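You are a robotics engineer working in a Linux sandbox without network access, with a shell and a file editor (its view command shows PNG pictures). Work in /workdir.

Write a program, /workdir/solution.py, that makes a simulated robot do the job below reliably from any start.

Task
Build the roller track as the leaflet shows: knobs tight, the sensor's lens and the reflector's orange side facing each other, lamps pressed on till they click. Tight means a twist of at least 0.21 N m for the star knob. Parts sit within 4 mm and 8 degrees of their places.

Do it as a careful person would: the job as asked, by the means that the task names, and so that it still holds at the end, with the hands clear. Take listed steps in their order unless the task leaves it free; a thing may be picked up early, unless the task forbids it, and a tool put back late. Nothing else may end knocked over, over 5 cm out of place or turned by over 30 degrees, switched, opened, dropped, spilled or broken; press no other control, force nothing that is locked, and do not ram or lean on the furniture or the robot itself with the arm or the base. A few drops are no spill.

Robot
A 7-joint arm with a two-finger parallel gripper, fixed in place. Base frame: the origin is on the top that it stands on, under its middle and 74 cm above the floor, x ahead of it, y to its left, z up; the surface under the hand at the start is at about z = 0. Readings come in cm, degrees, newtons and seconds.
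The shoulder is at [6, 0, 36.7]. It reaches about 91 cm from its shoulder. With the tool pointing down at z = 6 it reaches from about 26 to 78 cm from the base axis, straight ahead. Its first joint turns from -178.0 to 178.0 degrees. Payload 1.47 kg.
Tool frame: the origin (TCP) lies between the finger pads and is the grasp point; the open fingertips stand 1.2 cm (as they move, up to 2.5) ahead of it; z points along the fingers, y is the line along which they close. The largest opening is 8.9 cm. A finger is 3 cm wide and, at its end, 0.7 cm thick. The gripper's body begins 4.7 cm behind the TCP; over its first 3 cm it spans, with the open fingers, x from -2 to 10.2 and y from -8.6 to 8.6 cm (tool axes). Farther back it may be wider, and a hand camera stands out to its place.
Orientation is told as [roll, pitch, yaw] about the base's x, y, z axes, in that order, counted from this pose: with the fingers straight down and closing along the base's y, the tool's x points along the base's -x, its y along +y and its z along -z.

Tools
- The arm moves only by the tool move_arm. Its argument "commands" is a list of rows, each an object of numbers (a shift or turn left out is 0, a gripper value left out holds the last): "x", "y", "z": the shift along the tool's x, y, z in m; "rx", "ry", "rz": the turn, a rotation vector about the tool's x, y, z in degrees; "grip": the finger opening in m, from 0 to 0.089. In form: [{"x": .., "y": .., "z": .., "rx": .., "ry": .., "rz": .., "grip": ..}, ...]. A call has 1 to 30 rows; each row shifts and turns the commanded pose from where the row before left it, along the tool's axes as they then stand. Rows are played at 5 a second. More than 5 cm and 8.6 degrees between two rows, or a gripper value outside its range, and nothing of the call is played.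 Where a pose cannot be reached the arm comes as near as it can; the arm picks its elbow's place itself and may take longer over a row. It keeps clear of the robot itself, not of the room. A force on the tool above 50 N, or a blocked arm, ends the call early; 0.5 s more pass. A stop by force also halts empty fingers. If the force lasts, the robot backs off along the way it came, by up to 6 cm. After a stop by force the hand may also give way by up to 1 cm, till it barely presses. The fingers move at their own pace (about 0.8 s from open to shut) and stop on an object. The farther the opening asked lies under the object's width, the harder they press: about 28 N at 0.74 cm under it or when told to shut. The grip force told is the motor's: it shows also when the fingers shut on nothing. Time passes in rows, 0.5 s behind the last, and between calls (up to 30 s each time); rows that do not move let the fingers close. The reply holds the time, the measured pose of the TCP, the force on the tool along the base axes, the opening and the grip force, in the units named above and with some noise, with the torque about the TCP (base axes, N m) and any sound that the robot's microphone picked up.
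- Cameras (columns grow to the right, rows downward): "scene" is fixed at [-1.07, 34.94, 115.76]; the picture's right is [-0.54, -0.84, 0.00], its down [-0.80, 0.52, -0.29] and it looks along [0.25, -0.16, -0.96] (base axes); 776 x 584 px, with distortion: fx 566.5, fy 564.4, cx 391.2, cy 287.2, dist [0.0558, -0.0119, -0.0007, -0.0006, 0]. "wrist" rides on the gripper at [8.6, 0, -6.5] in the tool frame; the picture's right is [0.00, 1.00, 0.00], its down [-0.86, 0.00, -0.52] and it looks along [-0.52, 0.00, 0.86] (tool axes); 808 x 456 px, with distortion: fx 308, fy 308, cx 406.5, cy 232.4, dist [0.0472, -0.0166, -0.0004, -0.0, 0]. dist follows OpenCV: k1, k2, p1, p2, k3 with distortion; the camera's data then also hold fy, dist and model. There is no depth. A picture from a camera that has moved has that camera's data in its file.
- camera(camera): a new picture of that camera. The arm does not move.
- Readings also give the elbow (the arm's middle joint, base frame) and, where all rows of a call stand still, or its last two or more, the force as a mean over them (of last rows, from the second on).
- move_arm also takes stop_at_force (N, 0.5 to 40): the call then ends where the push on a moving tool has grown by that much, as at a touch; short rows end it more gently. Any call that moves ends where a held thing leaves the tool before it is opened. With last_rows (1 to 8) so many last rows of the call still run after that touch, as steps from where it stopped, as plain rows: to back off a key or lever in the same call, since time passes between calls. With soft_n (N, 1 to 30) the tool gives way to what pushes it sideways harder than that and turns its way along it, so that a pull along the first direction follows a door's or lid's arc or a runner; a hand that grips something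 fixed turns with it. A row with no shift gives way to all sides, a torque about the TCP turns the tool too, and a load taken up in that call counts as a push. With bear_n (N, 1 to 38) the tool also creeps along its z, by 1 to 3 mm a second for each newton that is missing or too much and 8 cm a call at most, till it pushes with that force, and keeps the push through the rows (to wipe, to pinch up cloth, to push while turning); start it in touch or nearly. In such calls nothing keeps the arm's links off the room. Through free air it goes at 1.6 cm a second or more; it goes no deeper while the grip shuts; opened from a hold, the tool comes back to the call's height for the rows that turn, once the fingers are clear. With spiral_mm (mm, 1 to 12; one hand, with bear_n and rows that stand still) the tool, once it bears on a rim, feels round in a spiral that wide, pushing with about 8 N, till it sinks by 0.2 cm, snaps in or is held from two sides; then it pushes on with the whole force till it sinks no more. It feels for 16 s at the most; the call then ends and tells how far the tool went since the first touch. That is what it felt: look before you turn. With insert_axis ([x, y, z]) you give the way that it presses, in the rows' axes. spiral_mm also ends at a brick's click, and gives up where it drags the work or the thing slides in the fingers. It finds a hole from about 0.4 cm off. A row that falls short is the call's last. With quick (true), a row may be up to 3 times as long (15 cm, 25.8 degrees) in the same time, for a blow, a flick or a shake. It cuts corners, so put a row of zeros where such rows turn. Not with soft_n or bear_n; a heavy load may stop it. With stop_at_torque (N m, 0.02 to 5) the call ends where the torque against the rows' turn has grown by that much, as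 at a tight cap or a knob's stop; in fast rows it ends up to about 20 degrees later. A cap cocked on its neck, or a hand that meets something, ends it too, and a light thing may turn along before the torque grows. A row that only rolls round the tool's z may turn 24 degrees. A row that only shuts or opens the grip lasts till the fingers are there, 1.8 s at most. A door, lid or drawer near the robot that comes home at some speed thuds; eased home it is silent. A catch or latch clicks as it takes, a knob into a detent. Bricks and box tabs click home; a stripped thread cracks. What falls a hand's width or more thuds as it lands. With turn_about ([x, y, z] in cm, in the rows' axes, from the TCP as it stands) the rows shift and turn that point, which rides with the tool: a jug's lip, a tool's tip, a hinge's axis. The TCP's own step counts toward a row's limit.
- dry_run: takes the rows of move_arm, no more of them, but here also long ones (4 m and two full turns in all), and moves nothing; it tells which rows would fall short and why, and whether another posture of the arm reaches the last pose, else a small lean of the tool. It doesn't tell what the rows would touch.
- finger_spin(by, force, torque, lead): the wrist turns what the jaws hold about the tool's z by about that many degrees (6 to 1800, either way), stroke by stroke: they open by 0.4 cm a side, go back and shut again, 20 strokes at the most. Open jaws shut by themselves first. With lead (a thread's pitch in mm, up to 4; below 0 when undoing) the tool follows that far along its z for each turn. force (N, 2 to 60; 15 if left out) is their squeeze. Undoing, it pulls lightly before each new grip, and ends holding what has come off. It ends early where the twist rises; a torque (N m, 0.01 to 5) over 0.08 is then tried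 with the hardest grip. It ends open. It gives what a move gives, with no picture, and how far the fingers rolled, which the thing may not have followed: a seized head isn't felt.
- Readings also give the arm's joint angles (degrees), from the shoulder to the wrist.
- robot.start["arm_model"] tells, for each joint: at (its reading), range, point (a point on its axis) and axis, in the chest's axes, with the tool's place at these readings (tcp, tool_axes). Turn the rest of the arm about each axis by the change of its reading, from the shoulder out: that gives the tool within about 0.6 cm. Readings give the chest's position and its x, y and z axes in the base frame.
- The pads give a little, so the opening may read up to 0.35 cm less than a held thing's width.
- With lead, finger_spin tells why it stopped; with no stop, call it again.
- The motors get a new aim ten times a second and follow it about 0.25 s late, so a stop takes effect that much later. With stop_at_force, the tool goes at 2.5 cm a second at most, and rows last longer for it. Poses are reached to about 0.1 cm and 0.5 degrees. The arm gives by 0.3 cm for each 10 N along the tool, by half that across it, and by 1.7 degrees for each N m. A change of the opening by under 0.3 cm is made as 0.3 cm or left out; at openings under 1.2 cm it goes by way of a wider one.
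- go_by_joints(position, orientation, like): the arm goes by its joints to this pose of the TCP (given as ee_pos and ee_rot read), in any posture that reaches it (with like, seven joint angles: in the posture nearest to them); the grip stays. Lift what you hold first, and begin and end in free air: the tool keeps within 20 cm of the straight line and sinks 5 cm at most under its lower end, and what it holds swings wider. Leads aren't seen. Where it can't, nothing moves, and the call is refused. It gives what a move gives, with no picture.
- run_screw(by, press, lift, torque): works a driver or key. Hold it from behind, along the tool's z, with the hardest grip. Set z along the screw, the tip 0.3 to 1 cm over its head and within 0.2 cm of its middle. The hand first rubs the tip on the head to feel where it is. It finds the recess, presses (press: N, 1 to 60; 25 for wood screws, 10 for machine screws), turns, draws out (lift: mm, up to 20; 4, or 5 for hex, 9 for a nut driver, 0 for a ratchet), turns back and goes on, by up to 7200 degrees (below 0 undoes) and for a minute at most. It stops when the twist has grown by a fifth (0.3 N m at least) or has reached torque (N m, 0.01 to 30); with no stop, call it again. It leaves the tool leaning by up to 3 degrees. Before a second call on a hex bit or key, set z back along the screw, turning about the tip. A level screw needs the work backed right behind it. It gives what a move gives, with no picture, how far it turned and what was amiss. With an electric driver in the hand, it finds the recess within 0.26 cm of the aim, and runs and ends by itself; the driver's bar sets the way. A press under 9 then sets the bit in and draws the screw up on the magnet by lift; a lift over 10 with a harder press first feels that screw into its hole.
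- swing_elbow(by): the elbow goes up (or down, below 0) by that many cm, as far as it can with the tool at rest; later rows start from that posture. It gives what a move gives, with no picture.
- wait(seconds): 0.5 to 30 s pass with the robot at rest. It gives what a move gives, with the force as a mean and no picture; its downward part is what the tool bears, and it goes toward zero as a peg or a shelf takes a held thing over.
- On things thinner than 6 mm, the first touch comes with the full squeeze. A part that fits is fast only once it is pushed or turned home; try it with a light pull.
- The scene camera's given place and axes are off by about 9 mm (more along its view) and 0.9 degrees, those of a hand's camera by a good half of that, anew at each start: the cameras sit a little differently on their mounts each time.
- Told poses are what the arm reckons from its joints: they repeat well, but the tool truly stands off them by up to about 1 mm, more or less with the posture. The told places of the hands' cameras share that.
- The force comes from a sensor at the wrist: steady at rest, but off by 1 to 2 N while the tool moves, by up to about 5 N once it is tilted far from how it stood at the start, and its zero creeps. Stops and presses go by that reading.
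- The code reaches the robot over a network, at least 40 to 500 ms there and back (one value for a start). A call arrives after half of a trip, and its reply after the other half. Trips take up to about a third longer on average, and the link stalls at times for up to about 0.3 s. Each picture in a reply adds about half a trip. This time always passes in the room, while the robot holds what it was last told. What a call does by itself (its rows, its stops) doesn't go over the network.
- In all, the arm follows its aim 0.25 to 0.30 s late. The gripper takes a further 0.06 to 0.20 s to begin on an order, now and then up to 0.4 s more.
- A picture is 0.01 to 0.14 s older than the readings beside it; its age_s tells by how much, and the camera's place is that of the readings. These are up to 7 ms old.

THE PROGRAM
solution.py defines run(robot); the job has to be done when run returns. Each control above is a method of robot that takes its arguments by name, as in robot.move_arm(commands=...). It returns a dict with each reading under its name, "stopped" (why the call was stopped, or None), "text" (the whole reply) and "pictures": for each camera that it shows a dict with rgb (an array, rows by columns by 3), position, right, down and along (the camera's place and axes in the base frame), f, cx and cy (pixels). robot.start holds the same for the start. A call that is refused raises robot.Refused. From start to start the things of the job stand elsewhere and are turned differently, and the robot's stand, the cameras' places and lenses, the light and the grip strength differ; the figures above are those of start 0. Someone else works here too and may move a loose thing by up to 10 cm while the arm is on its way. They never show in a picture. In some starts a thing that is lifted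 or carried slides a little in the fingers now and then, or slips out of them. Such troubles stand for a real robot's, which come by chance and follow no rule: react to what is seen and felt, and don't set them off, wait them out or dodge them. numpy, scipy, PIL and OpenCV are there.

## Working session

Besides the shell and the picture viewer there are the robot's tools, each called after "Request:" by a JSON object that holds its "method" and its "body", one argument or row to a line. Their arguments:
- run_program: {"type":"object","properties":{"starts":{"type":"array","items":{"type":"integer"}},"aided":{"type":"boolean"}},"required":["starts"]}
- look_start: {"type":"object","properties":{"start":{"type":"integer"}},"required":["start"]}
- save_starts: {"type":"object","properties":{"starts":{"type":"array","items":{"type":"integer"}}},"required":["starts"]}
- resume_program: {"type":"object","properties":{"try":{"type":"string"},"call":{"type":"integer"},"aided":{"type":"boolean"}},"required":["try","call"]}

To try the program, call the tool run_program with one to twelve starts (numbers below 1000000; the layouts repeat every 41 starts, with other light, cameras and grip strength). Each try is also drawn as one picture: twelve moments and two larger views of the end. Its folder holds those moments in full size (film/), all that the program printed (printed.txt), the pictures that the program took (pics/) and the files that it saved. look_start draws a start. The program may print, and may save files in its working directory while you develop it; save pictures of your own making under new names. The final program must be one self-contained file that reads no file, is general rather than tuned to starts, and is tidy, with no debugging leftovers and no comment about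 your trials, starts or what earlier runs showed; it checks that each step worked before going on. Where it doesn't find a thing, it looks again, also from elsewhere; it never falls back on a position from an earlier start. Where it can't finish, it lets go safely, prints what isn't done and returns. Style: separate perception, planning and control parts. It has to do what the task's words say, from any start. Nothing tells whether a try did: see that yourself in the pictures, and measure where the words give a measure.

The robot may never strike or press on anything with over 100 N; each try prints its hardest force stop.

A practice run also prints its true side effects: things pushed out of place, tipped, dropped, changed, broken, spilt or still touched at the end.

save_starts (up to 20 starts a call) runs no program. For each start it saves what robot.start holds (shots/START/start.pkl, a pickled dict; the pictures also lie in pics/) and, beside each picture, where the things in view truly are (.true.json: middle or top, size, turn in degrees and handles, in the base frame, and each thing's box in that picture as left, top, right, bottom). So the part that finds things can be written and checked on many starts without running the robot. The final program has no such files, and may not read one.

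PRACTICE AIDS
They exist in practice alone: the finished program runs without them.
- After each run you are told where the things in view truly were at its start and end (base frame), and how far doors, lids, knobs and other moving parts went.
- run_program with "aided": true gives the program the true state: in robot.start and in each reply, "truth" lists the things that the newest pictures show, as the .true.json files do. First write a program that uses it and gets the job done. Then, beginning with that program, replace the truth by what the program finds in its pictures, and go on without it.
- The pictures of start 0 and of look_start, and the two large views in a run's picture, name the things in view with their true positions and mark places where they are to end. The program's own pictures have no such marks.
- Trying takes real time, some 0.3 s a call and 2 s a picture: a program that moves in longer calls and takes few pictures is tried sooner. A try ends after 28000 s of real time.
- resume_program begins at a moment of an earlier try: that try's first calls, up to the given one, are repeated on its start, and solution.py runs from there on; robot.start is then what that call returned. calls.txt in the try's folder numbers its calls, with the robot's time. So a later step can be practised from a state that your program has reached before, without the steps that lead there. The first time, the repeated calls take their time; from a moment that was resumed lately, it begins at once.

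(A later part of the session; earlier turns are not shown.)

```bash
cd /workdir; cat src/a_head.py src/b_geometry.py src/g_kinematics.py
```

```text
"""Builds the roller track that the leaflet shows.

Parts of this file: geometry and the shapes of the kit; perception (pictures to poses);
planning (grips, views and free paths); control (the arm); the job itself.
Lengths are in cm. A pose is a 4 x 4 matrix in the robot's base frame.
"""
import collections
import contextlib
import functools
import itertools
import re

import cv2
import numpy as np
from scipy import ndimage
from scipy.sparse.csgraph import dijkstra
from scipy.spatial.transform import Rotation


# ======================================================================================
# Geometry
# ======================================================================================

X, Y, Z = np.eye(3)


def dot(a, b):
    return np.einsum('...i,...i', a, b)


def length(v):
    return np.sqrt(dot(v, v))


def unit(v):
    return v / (length(v)[..., None] + 1e-12)


def spin(axis, degrees):
    """Rotation matrices about coordinate axis 0, 1 or 2."""
    angle = np.radians(degrees)
    i, j = (axis + 1) % 3, (axis + 2) % 3
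    matrix = np.zeros(np.shape(angle) + (3, 3))
    matrix[..., axis, axis] = 1
    matrix[..., i, i] = matrix[..., j, j] = np.cos(angle)
    matrix[..., j, i] = np.sin(angle)
    matrix[..., i, j] = -np.sin(angle)
    return matrix


def pose(position=(0, 0, 0), rotation=np.eye(3)):
    matrix = np.eye(4)
    matrix[:3, :3], matrix[:3, 3] = rotation, position
    return matrix


def turned(axis, degrees):
    return pose(rotation=spin(axis, degrees))


def flat_pose(x, y, yaw, z=0.0):
    return pose((x, y, z), spin(2, yaw))


def inverse(matrix):
    return pose(-matrix[:3, :3].T @ matrix[:3, 3], matrix[:3, :3].T)


def apply(matrix, points):
    return np.asarray(points, float) @ matrix[:3, :3].T + matrix[:3, 3]


def shifted(matrix, by):
    return pose(matrix[:3, 3] + by, matrix[:3, :3])


def nudged(matrix, step):
    """The pose shifted by step[:3] and turned about its origin by the vector step[3:] (rad)."""
    return pose(matrix[:3, 3] + step[:3], Rotation.from_rotvec(step[3:]).as_matrix() @ matrix[:3, :3])


def difference(a, b):
    """The step that nudges pose a into pose b."""
    return np.r_[b[:3, 3] - a[:3, 3], Rotation.from_matrix(b[:3, :3] @ a[:3, :3].T).as_rotvec()]


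def apart(a, b):
    """Distance (cm) and angle (degrees) between two poses."""
    step = difference(a, b)
    return length(step[:3]), np.degrees(length(step[3:]))


def between(a, b, shift=1.0, angle=5.0):
    """Poses on the straight way from a (left out) to b, at most shift and angle apart."""
    step = difference(a, b)
    far, turn = apart(a, b)
    count = int(max(1, np.ceil(far / shift), np.ceil(turn / angle)))
    return [nudged(a, step * (i + 1) / count) for i in range(count)]


def angle_between(a, b):
    return np.degrees(np.arccos(np.clip(unit(a) @ unit(b), -1, 1)))


def heading(v):
    return np.degrees(np.arctan2(v[1], v[0]))


def wrapped(degrees):
    return (degrees + 180) % 360 - 180


def aligning(a, b):
    """The smallest rotation that takes direction a to direction b."""
    axis = np.cross(a, b)
    return Rotation.from_rotvec(unit(axis) * np.arctan2(length(axis), a @ b)).as_matrix()


class Solid:
    """A union of painted boxes and cylinders; a cylinder's axis is its own z."""

    def __init__(self, round_, centre, axes, half, paint):
        self.round, self.centre, self.axes, self.half, self.paint = round_, centre, axes, half, paint

    def fields(self):
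        return self.round, self.centre, self.axes, self.half, self.paint

    def __len__(self):
        return len(self.round)

    def __add__(self, other):
        return union([self, other])

    def __getitem__(self, which):
        return Solid(*(field[which] for field in self.fields()))

    def at(self, matrix):
        return Solid(self.round, apply(matrix, self.centre), matrix[:3, :3] @ self.axes, self.half, self.paint)

    def bounds(self):
        """Lower and upper corners of a box along the axes around each piece."""
        boxy = np.einsum('nij,nj->ni', np.abs(self.axes), self.half)
        along = np.abs(self.axes[:, :, 2])
        rounded = along * self.half[:, 2:] + np.sqrt(np.clip(1 - along ** 2, 0, 1)) * self.half[:, :1]
        reach = np.where(self.round[:, None], rounded, boxy)
        return self.centre - reach, self.centre + reach

    def distance(self, points, limit=3.0):
        """Signed distance of each point from the surface, capped at limit (one or one a point)."""
        flat = points.reshape(-1, 3)
        result = np.broadcast_to(limit, points.shape[:-1]).astype(float).ravel()
        low, high = self.bounds
        margin = result.max()
        close = ((low - margin < flat.max(0)) & (high + margin > flat.min(0))).all(1)
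        for i in np.nonzero(close)[0]:
            near = np.nonzero(((flat > low[i] - margin) & (flat < high[i] + margin)).all(1))[0]
            local = np.abs((flat[near] - self.centre[i]) @ self.axes[i])
            if self.round[i]:
                out = np.c_[np.hypot(local[:, 0], local[:, 1]), local[:, 2]] - self.half[i, 1:]
            else:
                out = local - self.half[i]
            gap = np.sqrt((np.maximum(out, 0) ** 2).sum(1)) + np.minimum(out.max(1), 0)
            result[near] = np.minimum(result[near], gap)
        return result.reshape(points.shape[:-1])

    def cast(self, eye, rays):
        """Where unit rays from eye first hit: depth (inf if not), piece (-1 if not), normal."""
        depth, piece, normal = np.full(len(rays), np.inf), np.full(len(rays), -1), np.zeros_like(rays)
        offset = self.centre - eye
        reach = (self.half ** 2).sum(1)
        span = (offset ** 2).sum(1)
        along = offset @ rays.T
        i, k = np.nonzero((span < reach)[:, None] | ((along > 0) & ((span - reach)[:, None] < along ** 2)))
        if not len(i):
            return depth, piece, normal
        start = -np.einsum('ni,nij->nj', offset, self.axes)[i]
        way = np.einsum('ni,nij->nj', rays[k], self.axes[i])
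        way[np.abs(way) < 1e-9] = 1e-9
        middle, spread = -start / way, self.half[i] / np.abs(way)
        enter, leave = middle - spread, middle + spread
        tube = self.round[i]
        a = (way[tube, :2] ** 2).sum(1)
        b = (start[tube, :2] * way[tube, :2]).sum(1) / a
        root = b * b - ((start[tube, :2] ** 2).sum(1) - self.half[i[tube], 0] ** 2) / a
        root = np.sign(root) * np.sqrt(np.abs(root))
        enter[tube, :2], leave[tube, :2] = (-b - root)[:, None], (-b + root)[:, None]
        first = enter.max(1)
        hits = np.nonzero((first < leave.min(1)) & (first > 0))[0]
        hits = hits[np.argsort(first[hits], kind='stable')]
        hits = hits[np.unique(k[hits], return_index=True)[1]]
        face = enter[hits].argmax(1)
        local = -np.eye(3)[face] * np.sign(way[hits])
        side = tube[hits] & (face < 2)
        local[side] = unit((start[hits] + first[hits, None] * way[hits])[side] * (1, 1, 0))
        depth[k[hits]], piece[k[hits]] = first[hits], i[hits]
        normal[k[hits]] = np.einsum('nij,nj->ni', self.axes[i[hits]], local)
        return depth, piece, normal

    def outline(self, eye, spacing):
        """Points and tangents on all edges, and on the cylinders' flanks as seen from eye."""
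        points, tangents = [], []
        for tube, centre, axes, half in zip(self.round, self.centre, self.axes, self.half):
            if tube:
                count = int(max(8, 2 * np.pi * half[0] / spacing))
                ring = spin(2, np.arange(count) * 360 / count)
                local = [ring[:, :, 0] * half[0] + end * half[2] * Z for end in (-1, 1)]
                way = [ring[:, :, 1]] * 2
                seen_from = (eye - centre) @ axes
                spread = np.degrees(np.arccos(min(1, half[0] / (np.hypot(*seen_from[:2]) + 1e-9))))
                steps = spaced(half[2], spacing)[:, None] * Z
                for side in (-1, 1):
                    local.append(spin(2, heading(seen_from) + side * spread)[:, 0] * half[0] + steps)
                    way.append(np.broadcast_to(Z, steps.shape))
            else:
                local, way = [], []
                for axis in range(3):
                    steps = spaced(half[axis], spacing)[:, None] * np.eye(3)[axis]
                    corners = np.roll([(0, 1, 1), (0, 1, -1), (0, -1, 1), (0, -1, -1)], axis, 1) * half
                    local.append((corners[:, None] + steps).reshape(-1, 3))
                    way.append(np.broadcast_to(np.eye(3)[axis], local[-1].shape))
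            points.append(np.concatenate(local) @ axes.T + centre)
            tangents.append(np.concatenate(way) @ axes.T)
        return np.concatenate(points), np.concatenate(tangents)

    def skin(self, spacing):
        """Points on the outer surface, with their normals and paints."""
        points, normals, paints = [], [], []
        for tube, centre, axes, half, paint in zip(*self.fields()):
            local, out = [], []
            steps = [np.linspace(-h, h, int(np.ceil(2 * h / spacing)) + 1) for h in half]
            if tube:
                count = int(max(8, 2 * np.pi * half[0] / spacing))
                ring = spin(2, np.arange(count) * 360 / count)[:, :, 0]
                local.append((ring * half[0] + steps[2][:, None, None] * Z).reshape(-1, 3))
                out.append(np.tile(ring, (len(steps[2]), 1)))
            for axis in ((2,) if tube else range(3)):
                for side in (-1, 1):
                    grid = [[side * half[i]] if i == axis else steps[i] for i in range(3)]
                    face = np.stack(np.meshgrid(*grid), -1).reshape(-1, 3)
                    local.append(face[np.hypot(face[:, 0], face[:, 1]) < half[0]] if tube else face)
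                    out.append(np.broadcast_to(side * np.eye(3)[axis], local[-1].shape))
            points.append(np.concatenate(local) @ axes.T + centre)
            normals.append(np.concatenate(out) @ axes.T)
            paints.append(np.full(len(points[-1]), paint))
        points, normals, paints = map(np.concatenate, (points, normals, paints))
        outer = self.distance(points + 0.02 * normals) > 0.01
        return points[outer], normals[outer], paints[outer]


def spaced(half, spacing):
    count = int(max(1, round(2 * half / spacing)))
    return ((np.arange(count) + 0.5) / count * 2 - 1) * half


def union(solids):
    return Solid(*(np.concatenate(field) for field in zip(*(solid.fields() for solid in solids))))


def box(xs, ys, zs, paint):
    ends = np.array([xs, ys, zs], float)
    half = np.abs(ends[:, 1] - ends[:, 0]) / 2
    return Solid(np.array([False]), ends.mean(1)[None], np.eye(3)[None], half[None], np.array([paint]))


def rod(radius, zs, paint, at=(0, 0)):
    centre = np.array([[at[0], at[1], np.mean(zs)]], float)
    half = np.array([[radius, radius, abs(zs[1] - zs[0]) / 2]])
    return Solid(np.array([True]), centre, np.eye(3)[None], half, np.array([paint]))


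def around(middle, half):
    return middle - half, middle + half


# ======================================================================================
# Planning: the arm's postures
# ======================================================================================

SHOULDER = np.array([6.0, 0.0, 36.7])
UPPER_ARM, FOREARM, HAND = np.array([[5.25, 0, 29.3], [-7.75, 0, 34.25], [-7.6, 0, 24.68]])
JOINT_RANGE = np.array([[-175, 175], [-116, 118], [-175, 175], [-3, 175], [-175, 175], [-95, 178], [-175, 175]])
FLANGE = np.diag([-1.0, -1.0, 1.0])
DOWN = np.diag([-1.0, 1.0, -1.0])
HAND_BALLS = np.array([[0, 0, 0, 3], [0, -3.5, -7, 3.5], [0, 3.5, -7, 3.5], [0, 0, -13, 5], [0, 0, -19, 4],
                       [0, 0, -25, 4], [9, 0, -8.3, 2.6]])


def limbs(joints):
    """Elbow, wrist, TCP, and the axes of the forearm and of the tool, for joint angles."""
    q = np.moveaxis(joints, -1, 0)
    upper = spin(2, q[0]) @ spin(1, q[1]) @ spin(2, q[2])
    fore = upper @ spin(1, q[3])
    hand = fore @ spin(2, q[4]) @ spin(1, q[5])
    elbow = SHOULDER + upper @ UPPER_ARM
    wrist = elbow + fore @ FOREARM
    return elbow, wrist, wrist + hand @ HAND, fore, hand @ spin(2, q[6]) @ FLANGE


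def tool_at(joints):
    _, _, tcp, _, axes = limbs(joints)
    return pose(tcp, axes)


def postures(tool):
    """All joint angles that reach a pose, in steps of the last joint."""
    last = np.arange(-174.0, 175.0, 2.0)
    hand = tool[:3, :3] @ FLANGE @ spin(2, -last)
    span = tool[:3, 3] - hand @ HAND - SHOULDER
    line = unit(span)
    upper_length, fore_length = length(UPPER_ARM), length(FOREARM)
    cosine = ((span ** 2).sum(1) - upper_length ** 2 - fore_length ** 2) / (2 * upper_length * fore_length)
    bend = np.degrees(np.arccos(np.clip(cosine, -1, 1)) + np.arctan2(*UPPER_ARM[::2]) - np.arctan2(*FOREARM[::2]))
    flat = UPPER_ARM + spin(1, bend) @ FOREARM
    lean = np.degrees(np.arctan2(flat[:, 0], flat[:, 2]))
    along = (line * hand[:, :, 1]).sum(1)
    across = hand[:, :, 1] - along[:, None] * line
    share = -along / (np.tan(np.radians(bend - lean)) * length(across) + 1e-9)
    valid = (np.abs(cosine) < 0.985) & (np.abs(share) <= 1)
    last, hand, line, bend, lean, across, share = (a[valid] for a in (last, hand, line, bend, lean, unit(across), share))
    found = []
    for side in (1, -1):
        out = share[:, None] * across + side * np.sqrt(1 - share ** 2)[:, None] * np.cross(line, across)
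        upper = np.stack([out, np.cross(line, out), line], 2) @ spin(1, -lean)
        wrist = np.swapaxes(upper @ spin(1, bend), 1, 2) @ hand
        for flip in (1, -1):
            angles = np.degrees([np.arctan2(flip * upper[:, 1, 2], flip * upper[:, 0, 2]),
                                 flip * np.arccos(np.clip(upper[:, 2, 2], -1, 1)),
                                 np.arctan2(flip * upper[:, 2, 1], -flip * upper[:, 2, 0]),
                                 np.arctan2(-wrist[:, 0, 1], wrist[:, 1, 1]),
                                 np.arctan2(-wrist[:, 2, 0], wrist[:, 2, 2])])
            found.append(np.c_[angles[:3].T, bend, angles[3:].T, last])
    found = np.concatenate(found)
    return found[joint_room(found).min(1) > 3]


def to_segment(points, a, b):
    along = np.clip(((points - a) * (b - a)).sum(-1) / ((b - a) ** 2).sum(-1), 0, 1)
    return length(points - a - along[..., None] * (b - a))


def carried(joints, points):
    """Where points given in the tool's axes are, in each posture."""
    _, _, tcp, _, axes = limbs(joints)
    return tcp[..., None, :] + points @ np.swapaxes(axes, -1, -2)


def trunk_gap(joints, points=HAND_BALLS[:, :3], radii=HAND_BALLS[:, 3]):
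    """How far balls that ride on the tool stay from the arm's column, shoulder and upper arm."""
    ends = (SHOULDER * (1, 1, 0), SHOULDER + 7.5 * spin(2, joints[..., 0])[..., None, :, 1], limbs(joints)[0][..., None, :])
    centres = carried(joints, points)
    return np.min([(to_segment(centres, SHOULDER, end) - radii).min(-1) for end in ends], 0) - 5.4


def joint_room(joints):
    return np.minimum(joints - JOINT_RANGE[:, 0], JOINT_RANGE[:, 1] - joints)


def possible(joints):
    elbow, wrist = limbs(joints)[:2]
    from_mast = to_segment(np.array(MAST), elbow[..., :2], wrist[..., :2])
    return (joint_room(joints).min(-1) > 2.5) & (trunk_gap(joints) > 1.8) & (from_mast > 14.5)


def offsets(a, b):
    """The small steps from TCPs and axes a to those of b; a radian counts as 20 cm."""
    turn = b[1] @ np.swapaxes(a[1], -1, -2)
    return np.concatenate([b[0] - a[0], 10 * (turn[..., (2, 0, 1), (1, 2, 0)] - turn[..., (1, 2, 0), (2, 0, 1)])], -1)


def slopes_at(joints):
    """How the tool moves for a degree of each joint."""
    here, beside = (limbs(joints[..., None, :] + step)[2::2] for step in (0.0, 0.1 * np.eye(7)))
    return np.swapaxes(offsets(here, beside), -1, -2) * 10


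def nimbleness(joints):
    """How freely postures let the tool move in every way: about 0.3 as a rule, 0 where the arm is singular."""
    return np.degrees(np.linalg.svd(slopes_at(joints), compute_uv=False)[..., -1]) / 20


def strain(joints):
    """How awkward postures are: elbow aside or behind, limbs twisted, joints near their limits, hand near the trunk."""
    elbow, wrist = limbs(joints)[:2]
    line = unit(wrist - SHOULDER)
    aside = unit(np.cross(Z, line))
    swing = np.degrees(np.arctan2(((elbow - SHOULDER) * aside).sum(-1),
                                  ((elbow - SHOULDER) * np.cross(line, aside)).sum(-1)))
    return ((swing / 25) ** 2 + (np.clip(25 - joint_room(joints), 0, None) ** 2).sum(-1) / 200
            + (joints[..., 2] / 90) ** 2 + (joints[..., 4] / 110) ** 2 + np.clip(-elbow[..., 0] / 8, 0, None) ** 2
            + np.clip(2.5 - trunk_gap(joints) / 2.5, 0, None) ** 2)


def posture(tool, near=None):
    """The easiest posture for a pose (close to near, if given) and its strain; None if there is none."""
    options = postures(tool)
    options = options[possible(options)]
    if not len(options):
        return None, np.inf
    effort = strain(options)
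    best = np.argmin(effort + (0 if near is None else ((options - near) ** 2).sum(1) / 60 ** 2))
    return options[best], effort[best]


def easy_postures(tool, near=None):
    """A few unlike postures for a pose with their strains, the easiest first; a wrist twisted unlike near's counts."""
    options = postures(tool)
    options = options[possible(options)]
    efforts, found = strain(options) + (0 if near is None else ((options[:, 4] - near[4]) / 43) ** 2), []
    while len(options) and len(found) < 3:
        found.append((options[efforts.argmin()], efforts.min()))
        unlike = np.abs(options - found[-1][0]).max(1) > 35
        options, efforts = options[unlike], efforts[unlike]
    return found


def slide(joints, path):
    """The postures that the arm passes when rows lead it along poses; None if it would fall short."""
    passed = [joints]
    for before, after in zip([tool_at(joints)] + path, path):
        for tool in between(before, after, 1.5, 5.0):
            for _ in range(4):
                slopes, miss = slopes_at(joints), offsets(limbs(joints)[2::2], (tool[:3, 3], tool[:3, :3]))
                joints = joints + slopes.T @ np.linalg.solve(slopes @ slopes.T + 1e-4 * np.eye(6), miss)
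                if length(miss) < 0.2:
                    break
            else:
                return None
            passed.append(joints)
    passed = np.array(passed)
    return passed if possible(passed[1:]).all() else None


def pointing(yaw, tilt=0.0, roll=0.0):
    """Tool axes with the camera on the side of yaw; tilt swings the fingers toward that side."""
    return spin(2, yaw + 180) @ spin(1, tilt) @ spin(0, roll) @ DOWN
```

```bash
cd /workdir; cat src/h_routes.py src/k_arm.py src/f_scene.py
```

```text
# ======================================================================================
# Planning: free room, and routes through it
# ======================================================================================

PALM_SKIN = PALM.skin(1.6)[0]
NO_POINTS = np.zeros((0, 3))


@functools.lru_cache(maxsize=None)
def finger_skin(opening, spacing):
    fingers = finger_shapes(opening)
    pads = np.abs(fingers.centre[:, 2] - hand_tip(opening)) < 3
    return np.r_[fingers[pads].skin(spacing)[0], fingers[~pads].skin(2 * spacing)[0]]


def along(path, shift=0.8):
    """All poses on the straight ways from each pose of a path to the next."""
    return path[:1] + [step for before, after in zip(path, path[1:]) for step in between(before, after, shift)]


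class Room:
    """The free room between the table and the obstacles on it."""

    def __init__(self, obstacles):
        self.obstacles = obstacles

    def gaps(self, points, limit=2.0):
        return np.minimum(self.obstacles.distance(points, limit), points[..., 2] + 0.25)

    def swept(self, poses, points, limit=2.0):
        """For each pose, the least gap left by points that ride on it."""
        poses = np.array(poses)
        return self.gaps(poses[:, None, :3, 3] + points @ np.swapaxes(poses[:, :3, :3], 1, 2), limit).min(1)

    def hand_gap(self, poses, opening):
        """The least gap of the fingers; the palm has to keep farther off."""
        gap = self.swept(poses, finger_skin(round(opening, 1), 0.5), 1.0).min()
        return gap if gap < 0 else min(gap, self.swept(poses[::2] + poses[-1:], PALM_SKIN).min() - 0.7)

    def limb_gaps(self, joints):
        elbow, wrist = limbs(joints)[:2]
        balls = [wrist + share * (elbow - wrist) for share in np.linspace(0, 1, 6)] + [carried(joints, -25 * Z[None])[:, 0]]
        return self.gaps(np.stack(balls, 1), 12.0).min(1) - 6.5

    def leeway(self, joints, opening, load):
        """For each posture: the least gap to the things about, and to the arm itself."""
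        own = np.minimum(trunk_gap(joints), trunk_gap(joints, load, 1.0) if len(load) else np.inf)
        points = carried(joints, np.r_[finger_skin(round(opening, 1), 1.2), PALM_SKIN[::3], load])
        return np.minimum(self.gaps(points, 3.0).min(1), self.limb_gaps(joints)), own

    def route(self, start, goal, opening, load=NO_POINTS, shunned=()):
        """Postures that lead from start to goal on straight joint lines, as low as is safe; None if none are found."""
        ends = np.array([start, goal])
        end_gaps, end_own = self.leeway(ends, opening, load)

        def free(joints):
            """Near its ends a route may be tighter than elsewhere. A laden arm keeps off singular postures."""
            gaps, own = self.leeway(joints, opening, load)
            away = length(limbs(joints)[2][:, None] - limbs(ends)[2])
            turned_away = np.abs(joints[:, None] - ends).max(2)
            good = ((gaps >= np.minimum(2.5, (end_gaps - 0.4 + 0.15 * away).min(1)))
                    & (own >= np.minimum(3.5, (end_own - 0.4 + 0.02 * turned_away).min(1))))
            fine = possible(joints) & (nimbleness(joints) > 0.1 if len(load) else True)
            for other in shunned:
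                fine &= np.abs(joints - other).max(1) > 15
            return good & (fine | (turned_away.min(1) < 15))

        @functools.lru_cache(maxsize=None)
        def passable(i, j):
            line = np.linspace(nodes[i], nodes[j], int(np.abs(nodes[i] - nodes[j]).max() / 2) + 2)
            return free(line[::5]).all() and free(line).all()

        nodes, chance = ends, np.random.default_rng(len(shunned))
        for attempt in range(5):
            lengths = leg_lengths(nodes)
            for _ in range(250):
                before, path = dijkstra(lengths, indices=0, return_predecessors=True)[1], [1]
                while path[0] > 0:
                    path.insert(0, before[path[0]])
                if path[0] < 0:
                    break
                blocked = next((leg for leg in zip(path, path[1:]) if not passable(*sorted(leg))), None)
                if blocked is None:
                    return list(nodes[path[1:]])
                lengths[blocked] = lengths[blocked[::-1]] = np.inf
            more = waypoints(start, goal) if attempt == 0 else (
                nodes[chance.integers(len(nodes), size=(60, 2))].mean(1) + chance.normal(0, 22, (60, 7)))
            nodes = np.r_[nodes, more[possible(more) & free(more)]]
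        return None


def leg_lengths(nodes):
    """The cost of going from each posture to each other: the tool's way, the joints' turn and a stop."""
    tcp, middle = limbs(nodes)[2], limbs((nodes[:, None] + nodes) / 2)[2]
    way = length(middle - tcp)
    return way + way.T + np.abs(nodes[:, None] - nodes).max(2) / 8 + 6


def waypoints(start, goal):
    """Postures above the ends of a route, drawn in or let out, and between them."""
    found = []
    for joints, height, pull in itertools.product((start, goal), (14, 20, 27, 36), (0, 0.6)):
        tool = tool_at(joints)
        out = tool[:3, 3] * (1, 1, 0)
        near = posture(shifted(tool, Z * max(3, height - tool[2, 3]) + pull * (44 * unit(out) - out)), joints)[0]
        found.append(joints if near is None else near)
    found = np.array(found)
    return np.r_[found, (found[:8] + found[8:]) / 2]


def hops(start, goal, bend):
    """Splits a joint line so that no hop bends off the straight way by more than bend cm, or twice as many degrees."""
    first, middle, last = (tool_at(joints) for joints in (start, (start + goal) / 2, goal))
    far, turn = apart(middle, nudged(first, difference(first, last) / 2))
    if far < bend and turn < 2 * bend and np.abs(goal - start).max() < 150:
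        return [goal]
    return hops(start, (start + goal) / 2, bend) + hops((start + goal) / 2, goal, bend)


def survey_poses(frame, turn=0):
    """Poses from which the hand's camera sees the whole bench."""
    for azimuth, far in zip((100, 80, 60, 42, 22, 8, -10, -28, -45, -62, -80, -100), itertools.cycle((False, True))):
        yaw = heading(frame[:3, 0]) + azimuth + turn
        yield pose(spin(2, yaw) @ X * (56 if far else 40) + 38 * Z, pointing(yaw, 28 if far else 16))


def calibration_poses(frame):
    """Poses over the frame that differ by a roll of the last joint alone."""
    spot = apply(frame, (4, 0, 25))
    joints = posture(pose(spot, pointing(heading(spot - SHOULDER))))[0]
    return [np.r_[joints[:6], roll] for roll in (-135, -45, 45, 135)]


def viewing_postures(spot, seat, room, start, turn=0):
    """Postures from which the hand's camera sees a spot from above and from all sides that it can."""
    outward, found = heading(spot - SHOULDER) + turn, []
    sides = [[(outward + side + more, tilt) for more, tilt in ((0, 0), (-25, 0), (25, 0), (0, 12))] for side in (-80, 0, 80)]
    above = [(outward + more, tilt) for tilt in (31, 18) for more in (0, -50, 50)]
    behind = [(outward + more, tilt) for tilt in (58, 48) for more in (0, -30, 30)]
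    for choices in [above, *sides, behind]:
        for distance, (yaw, tilt) in itertools.product((25, 32, 40), choices):
            axes = pointing(yaw, tilt)
            tool = pose(spot - axes @ (seat[:3, 3] + seat[:3, 2] * distance), axes)
            if room.swept([tool], np.r_[finger_skin(WIDE, 1.2), PALM_SKIN], 4.0)[0] > 3.5:
                joints, effort = posture(tool, found[-1] if found else start)
                if effort < 12 and room.limb_gaps(joints[None])[0] > 3:
                    found.append(joints)
                    break
    return found


# ======================================================================================
# Control: the arm, its fingers and its camera
# ======================================================================================

class Setback(Exception):
    """Something did not go as planned; the job looks again at the parts in doubt and goes on from what it sees."""

    def __init__(self, what, doubtful=()):
        super().__init__(what)
        self.doubtful = list(doubtful)


class Arm:
    def __init__(self, robot):
        self.robot = robot
        self.camera = Camera()
        self.latched = False
        self.take(robot.start)
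        self.seat = inverse(self.tool) @ View(self.picture(), self.camera).told

    def take(self, reply, aim=None):
        """Keeps a reply's readings. Rows count from the commanded pose, which aim keeps track of."""
        self.reply = reply
        self.tool = pose(reply['ee_pos'], Rotation.from_euler('xyz', reply['ee_rot'], degrees=True).as_matrix() @ DOWN)
        self.joints = np.array(reply['joint angles'], float)
        self.force = np.array(reply['wrist_force'], float)
        self.opening = reply['width']
        self.stopped = reply['stopped']
        for sound in re.findall('snap|click|pop', ' '.join(re.findall(r'heard:.*', reply['text']))):
            self.latched = sound != 'pop'
        far, turn = (np.inf, np.inf) if aim is None or self.stopped else apart(aim, self.tool)
        self.aim = nudged(aim, 0.2 * difference(aim, self.tool)) if far < 0.3 and turn < 1.2 else self.tool

    def rows(self, poses):
        rows = []
        for before, after in zip([self.aim] + poses, poses):
            step = inverse(before) @ after
            values = np.r_[step[:3, 3] / 100, Rotation.from_matrix(step[:3, :3]).as_rotvec(degrees=True)]
            rows.append(dict(zip(('x', 'y', 'z', 'rx', 'ry', 'rz'), values.tolist())))
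        return rows

    def follow(self, path, pace=4.5, **options):
        """Moves straight from pose to pose, pace cm a row at most; tells whether it arrived."""
        poses = []
        for before, after in zip([self.aim] + path, path):
            poses += between(before, after, pace, 8.0)
        for first in range(0, len(poses), 30):
            batch = poses[first:first + 30]
            far, turn = apart(self.aim, batch[0])
            if far > 4.95 or turn > 8.5:
                return False
            self.take(self.robot.move_arm(commands=self.rows(batch), **options), batch[-1])
            if self.stopped:
                return False
        far, turn = apart(self.tool, path[-1])
        return far < 0.5 and turn < 2.5

    def jump(self, tool, joints):
        """Goes by the joints to a pose; tells whether it arrived."""
        angles = Rotation.from_matrix(tool[:3, :3] @ DOWN).as_euler('xyz', degrees=True)
        try:
            self.take(self.robot.go_by_joints(position=tool[:3, 3].tolist(), orientation=angles.tolist(),
                                              like=joints.tolist()), tool)
        except self.robot.Refused:
            return False
        return not self.stopped and apart(self.tool, tool)[0] < 1.0

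    def grip(self, opening):
        self.take(self.robot.move_arm(commands=[{'grip': float(np.clip(opening, 0, WIDE)) / 100}]), self.aim)

    def picture(self):
        return self.robot.camera(camera='wrist')['pictures']['wrist']

    def look(self):
        view = View(self.picture(), self.camera, opening=self.opening)
        view.tool = view.told @ inverse(self.seat)
        return view

    def feel(self, spiral):
        """Bears down lightly and feels round for the way in."""
        down = (-self.aim[2, :3]).tolist()
        self.take(self.robot.move_arm(commands=[{}, {}], bear_n=10, spiral_mm=spiral, insert_axis=down))

    def push(self, force):
        """Pushes along the fingers with a force, giving way to the sides."""
        self.take(self.robot.move_arm(commands=[{}] * 10, bear_n=force, soft_n=3))

    def screw(self, by, torque, lead):
        """Turns what the fingers hold; tells whether the torque was reached."""
        self.take(self.robot.finger_spin(by=by, force=20, torque=torque, lead=lead))
        return 'rose to the torque' in self.reply['text']


# ======================================================================================
# Perception: what is known to be where
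# ======================================================================================

RESTING = stiffness_of((1, 1, 0.06), (1, 1, 10))


class Part:
    def __init__(self, kind, place, score):
        self.kind, self.pose, self.score = kind, place, score
        self.step = None
        self.front_known = kind.mark is None
        self.verified = self.doubted = self.trusted = self.clear = False

    def solid(self):
        return self.kind.shape.at(self.pose)

    def middle(self):
        return apply(self.pose, self.kind.middle)


def facing(kind, place, views):
    """The pose turned about the stem so that the mark is where the views show it, and whether they leave no doubt."""
    front = (kind.paints == kind.mark) & (kind.normals[:, 0] > 0.9)
    options = [place @ turned(2, turn) for turn in range(0, 360, 90 if kind is SENSOR else 180)]
    votes = np.zeros(len(options))
    for (i, option), view in itertools.product(enumerate(options), views):
        points = apply(option, kind.points[front])
        weight, like = view.testimony(points, kind.mark)
        votes[i] += np.mean(weight * ramp(unit(view.eye - points) @ option[:3, 0], 0.1, 0.5) * (like - 0.35))
    second, first = np.sort(votes)[-2:]
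    return options[votes.argmax()], first - second > 0.15


def misfit(step, place, frame):
    """How far (cm, degrees) a part's pose is from its place in the track."""
    kind, goal = step.kind, frame @ step.place
    far = length(apply(place, kind.middle) - apply(goal, kind.middle))
    if kind.round:
        turn = angle_between(place[:3, 2], goal[:3, 2])
        return far, min(turn, 180 - turn) if kind.bar else turn
    return far, min(apart(place, goal @ turned(2, turn))[1] for turn in ((0, 180) if kind is END_STOP else (0,)))


def sits(step, place, frame):
    far, turn = misfit(step, place, frame)
    return far < 0.35 and turn < 6


class Scene:
    """The frame, the furniture and the parts, as the pictures have shown them."""

    def __init__(self, frame):
        self.frame = frame
        self.backdrop = self.furniture = FRAME.at(frame) + PEDESTAL
        self.rack = None
        self.parts = []
        self.blanks = []

    def solid(self, *without):
        return union([self.furniture] + [part.solid() for part in self.parts if part not in without])

    def obstacles(self, *without):
        return self.solid(*without) + WALL.at(self.frame)

    def loose(self, kind=None):
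        return [part for part in self.parts if part.step is None and kind in (None, part.kind)]

    def fitted(self, step):
        return next((part for part in self.parts if part.step is step), None)

    def missing(self, kind):
        return kind.count - sum(part.kind is kind for part in self.parts)

    def prepare(self, views, *without):
        fitted = [part.solid() for part in self.parts if part.step and part not in without]
        for view in views:
            view.learn_backdrop(union([self.backdrop] + fitted))

    def find_furniture(self, views):
        self.backdrop = union([FRAME.at(self.frame), PEDESTAL, LEAFLET.at(find_leaflet(self.frame, views))])
        self.prepare(views)
        plot = Plot(self.frame, *(BENCH - 2))
        wood = plot.evidence(views, WOOD, 1.0)
        laden = ndimage.grey_closing(np.maximum(wood, plot.evidence(views, ORANGE, 1.8)), 9)
        self.rack = find_holder(RACK, 18, 9.45, laden, plot, views, self.backdrop, END_STOP)
        wood *= RACK.at(self.rack).distance(plot.points(0.5)) > 2
        board = find_holder(BOARD, 15, 5.5, wood, plot, views, self.backdrop)
        self.furniture = union([self.backdrop, RACK.at(self.rack), BOARD.at(board)])

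    def search(self, views, forgotten, spot=None, slopes=(0,)):
        """Drops some parts, then looks for all that are missing: closely about a spot, or on the whole bench."""
        self.parts = [part for part in self.parts if part not in forgotten]
        self.prepare(views)
        plot = Plot(self.frame, *(BENCH - 2)) if spot is None else Plot(pose(spot * (1, 1, 0)), 30, 30)

        def credible(kind, place, score):
            """A spot that was found blank once needs strong evidence; if it keeps coming up, it is believed."""
            middle = apply(place, kind.middle)
            blanks = sum(other is kind and length(blank - middle) < 3 for other, blank in self.blanks)
            return score > (DOUBTFUL if blanks > 1 else SURE if blanks else DOUBTFUL if spot is None else LIKELY)

        for kind in filter(self.missing, KINDS):
            hints = [part.pose for part in forgotten if part.kind is kind] + rack_places(kind, self.rack)
            hints += [self.frame @ step.place for step in STEPS if step.kind is kind]
            for place, score in find_parts(kind, self.missing(kind), plot, views, self.solid(), hints, slopes, credible):
                part = self.made_out(Part(kind, place, score), views)
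                part.verified = (part.score > SURE and part.front_known) or (spot is not None and length(part.middle() - spot) < 15)
                part.trusted = any(old.kind is kind and length(old.middle() - part.middle()) < 0.4
                                   for old in forgotten if old.doubted)
                self.parts.append(part)

    def displaced(self, views):
        """The fitted parts that the views do not show in their places."""
        found = []
        for part in self.parts:
            good = [view for view in views if part.step and self.exposure(part, view) > 0.4]
            if len(good) > 1:
                self.prepare(good, part)
                place, score = judged(part.kind, part.pose, good, self.solid(part), loose(part.kind, part.pose), (4, 3, 2))
                if score < 0.2 or not sits(part.step, place, self.frame):
                    found.append(part)
        return found

    def made_out(self, part, views):
        """Settles which way a newly found part faces."""
        if part.kind.mark is not None:
            place, part.front_known = facing(part.kind, part.pose, views)
            part.pose, part.score = judged(part.kind, place, nearest_views(views, part.middle(), 5), self.solid(part),
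                                           RESTING, (3, 2, 2))
        return part

    def exposure(self, part, view):
        """The share of a part's near side that a view can show."""
        points = apply(part.pose, part.kind.points)
        points = points[((view.eye - points) * (part.kind.normals @ part.pose[:3, :3].T)).sum(1) > 0][::2]
        depth = (self.solid(part) + view.fingers()).cast(view.eye, unit(points - view.eye))[0]
        return np.mean(view.shows(view.project(points)) & (depth > length(points - view.eye) - 0.3))

    def refitted(self, part, view):
        """A resting part's pose and score by one close view."""
        fits = [judged(part.kind, part.pose, [view], self.solid(part), RESTING, reaches)
                for reaches in ((4, 3, 2, 2), (12, 8, 5, 3, 2, 2))]
        return fits[0] if fits[0][1] > fits[1][1] - 0.05 else fits[1]

    def strays(self, view, target):
        """The loose parts about a target that a view does not show where they were."""
        near = [part for part in self.loose() if part is not target and not part.trusted
                and part.solid().distance(target.middle()[None], 20)[0] < 16 and self.exposure(part, view) > 0.6]
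        return [part for part in near if self.refitted(part, view)[1] < 0.2]

    def held_pose(self, part, grip, view):
        """Where a view shows the part in the fingers: the tool's pose in the part's axes, and a score."""
        start = view.tool @ inverse(grip.tool)
        stiffness = stiffness_of((0.6, 0.04, 0.4), (0.7, 8, 0.7), view.tool[:3, :3])
        fits = [fit(part.kind.shape, start, [view], self.solid(part), stiffness, reaches, 4.0, grip.point)
                for reaches in ((5, 3, 2, 2), (28, 18, 12, 8, 5, 3, 2, 2))]
        place, score = fits[0] if fits[0][1] > fits[1][1] - 0.05 else fits[1]
        return inverse(place) @ view.tool, score

    def frame_near(self, step, views, held):
        """The frame's pose as close views have it about a step's place; this takes out the arm's own error."""
        others = union([part.solid() for part in self.parts if part.step] + [held])
        place, score = fit(FRAME, self.frame, views, others, stiffness_of((0.15, 0.15, 0.05), (0.1, 0.1, 0.15)),
                           (5, 3, 2, 2), 4.0, step.place[:3, 3])
        return place if score > 0.2 else self.frame
```

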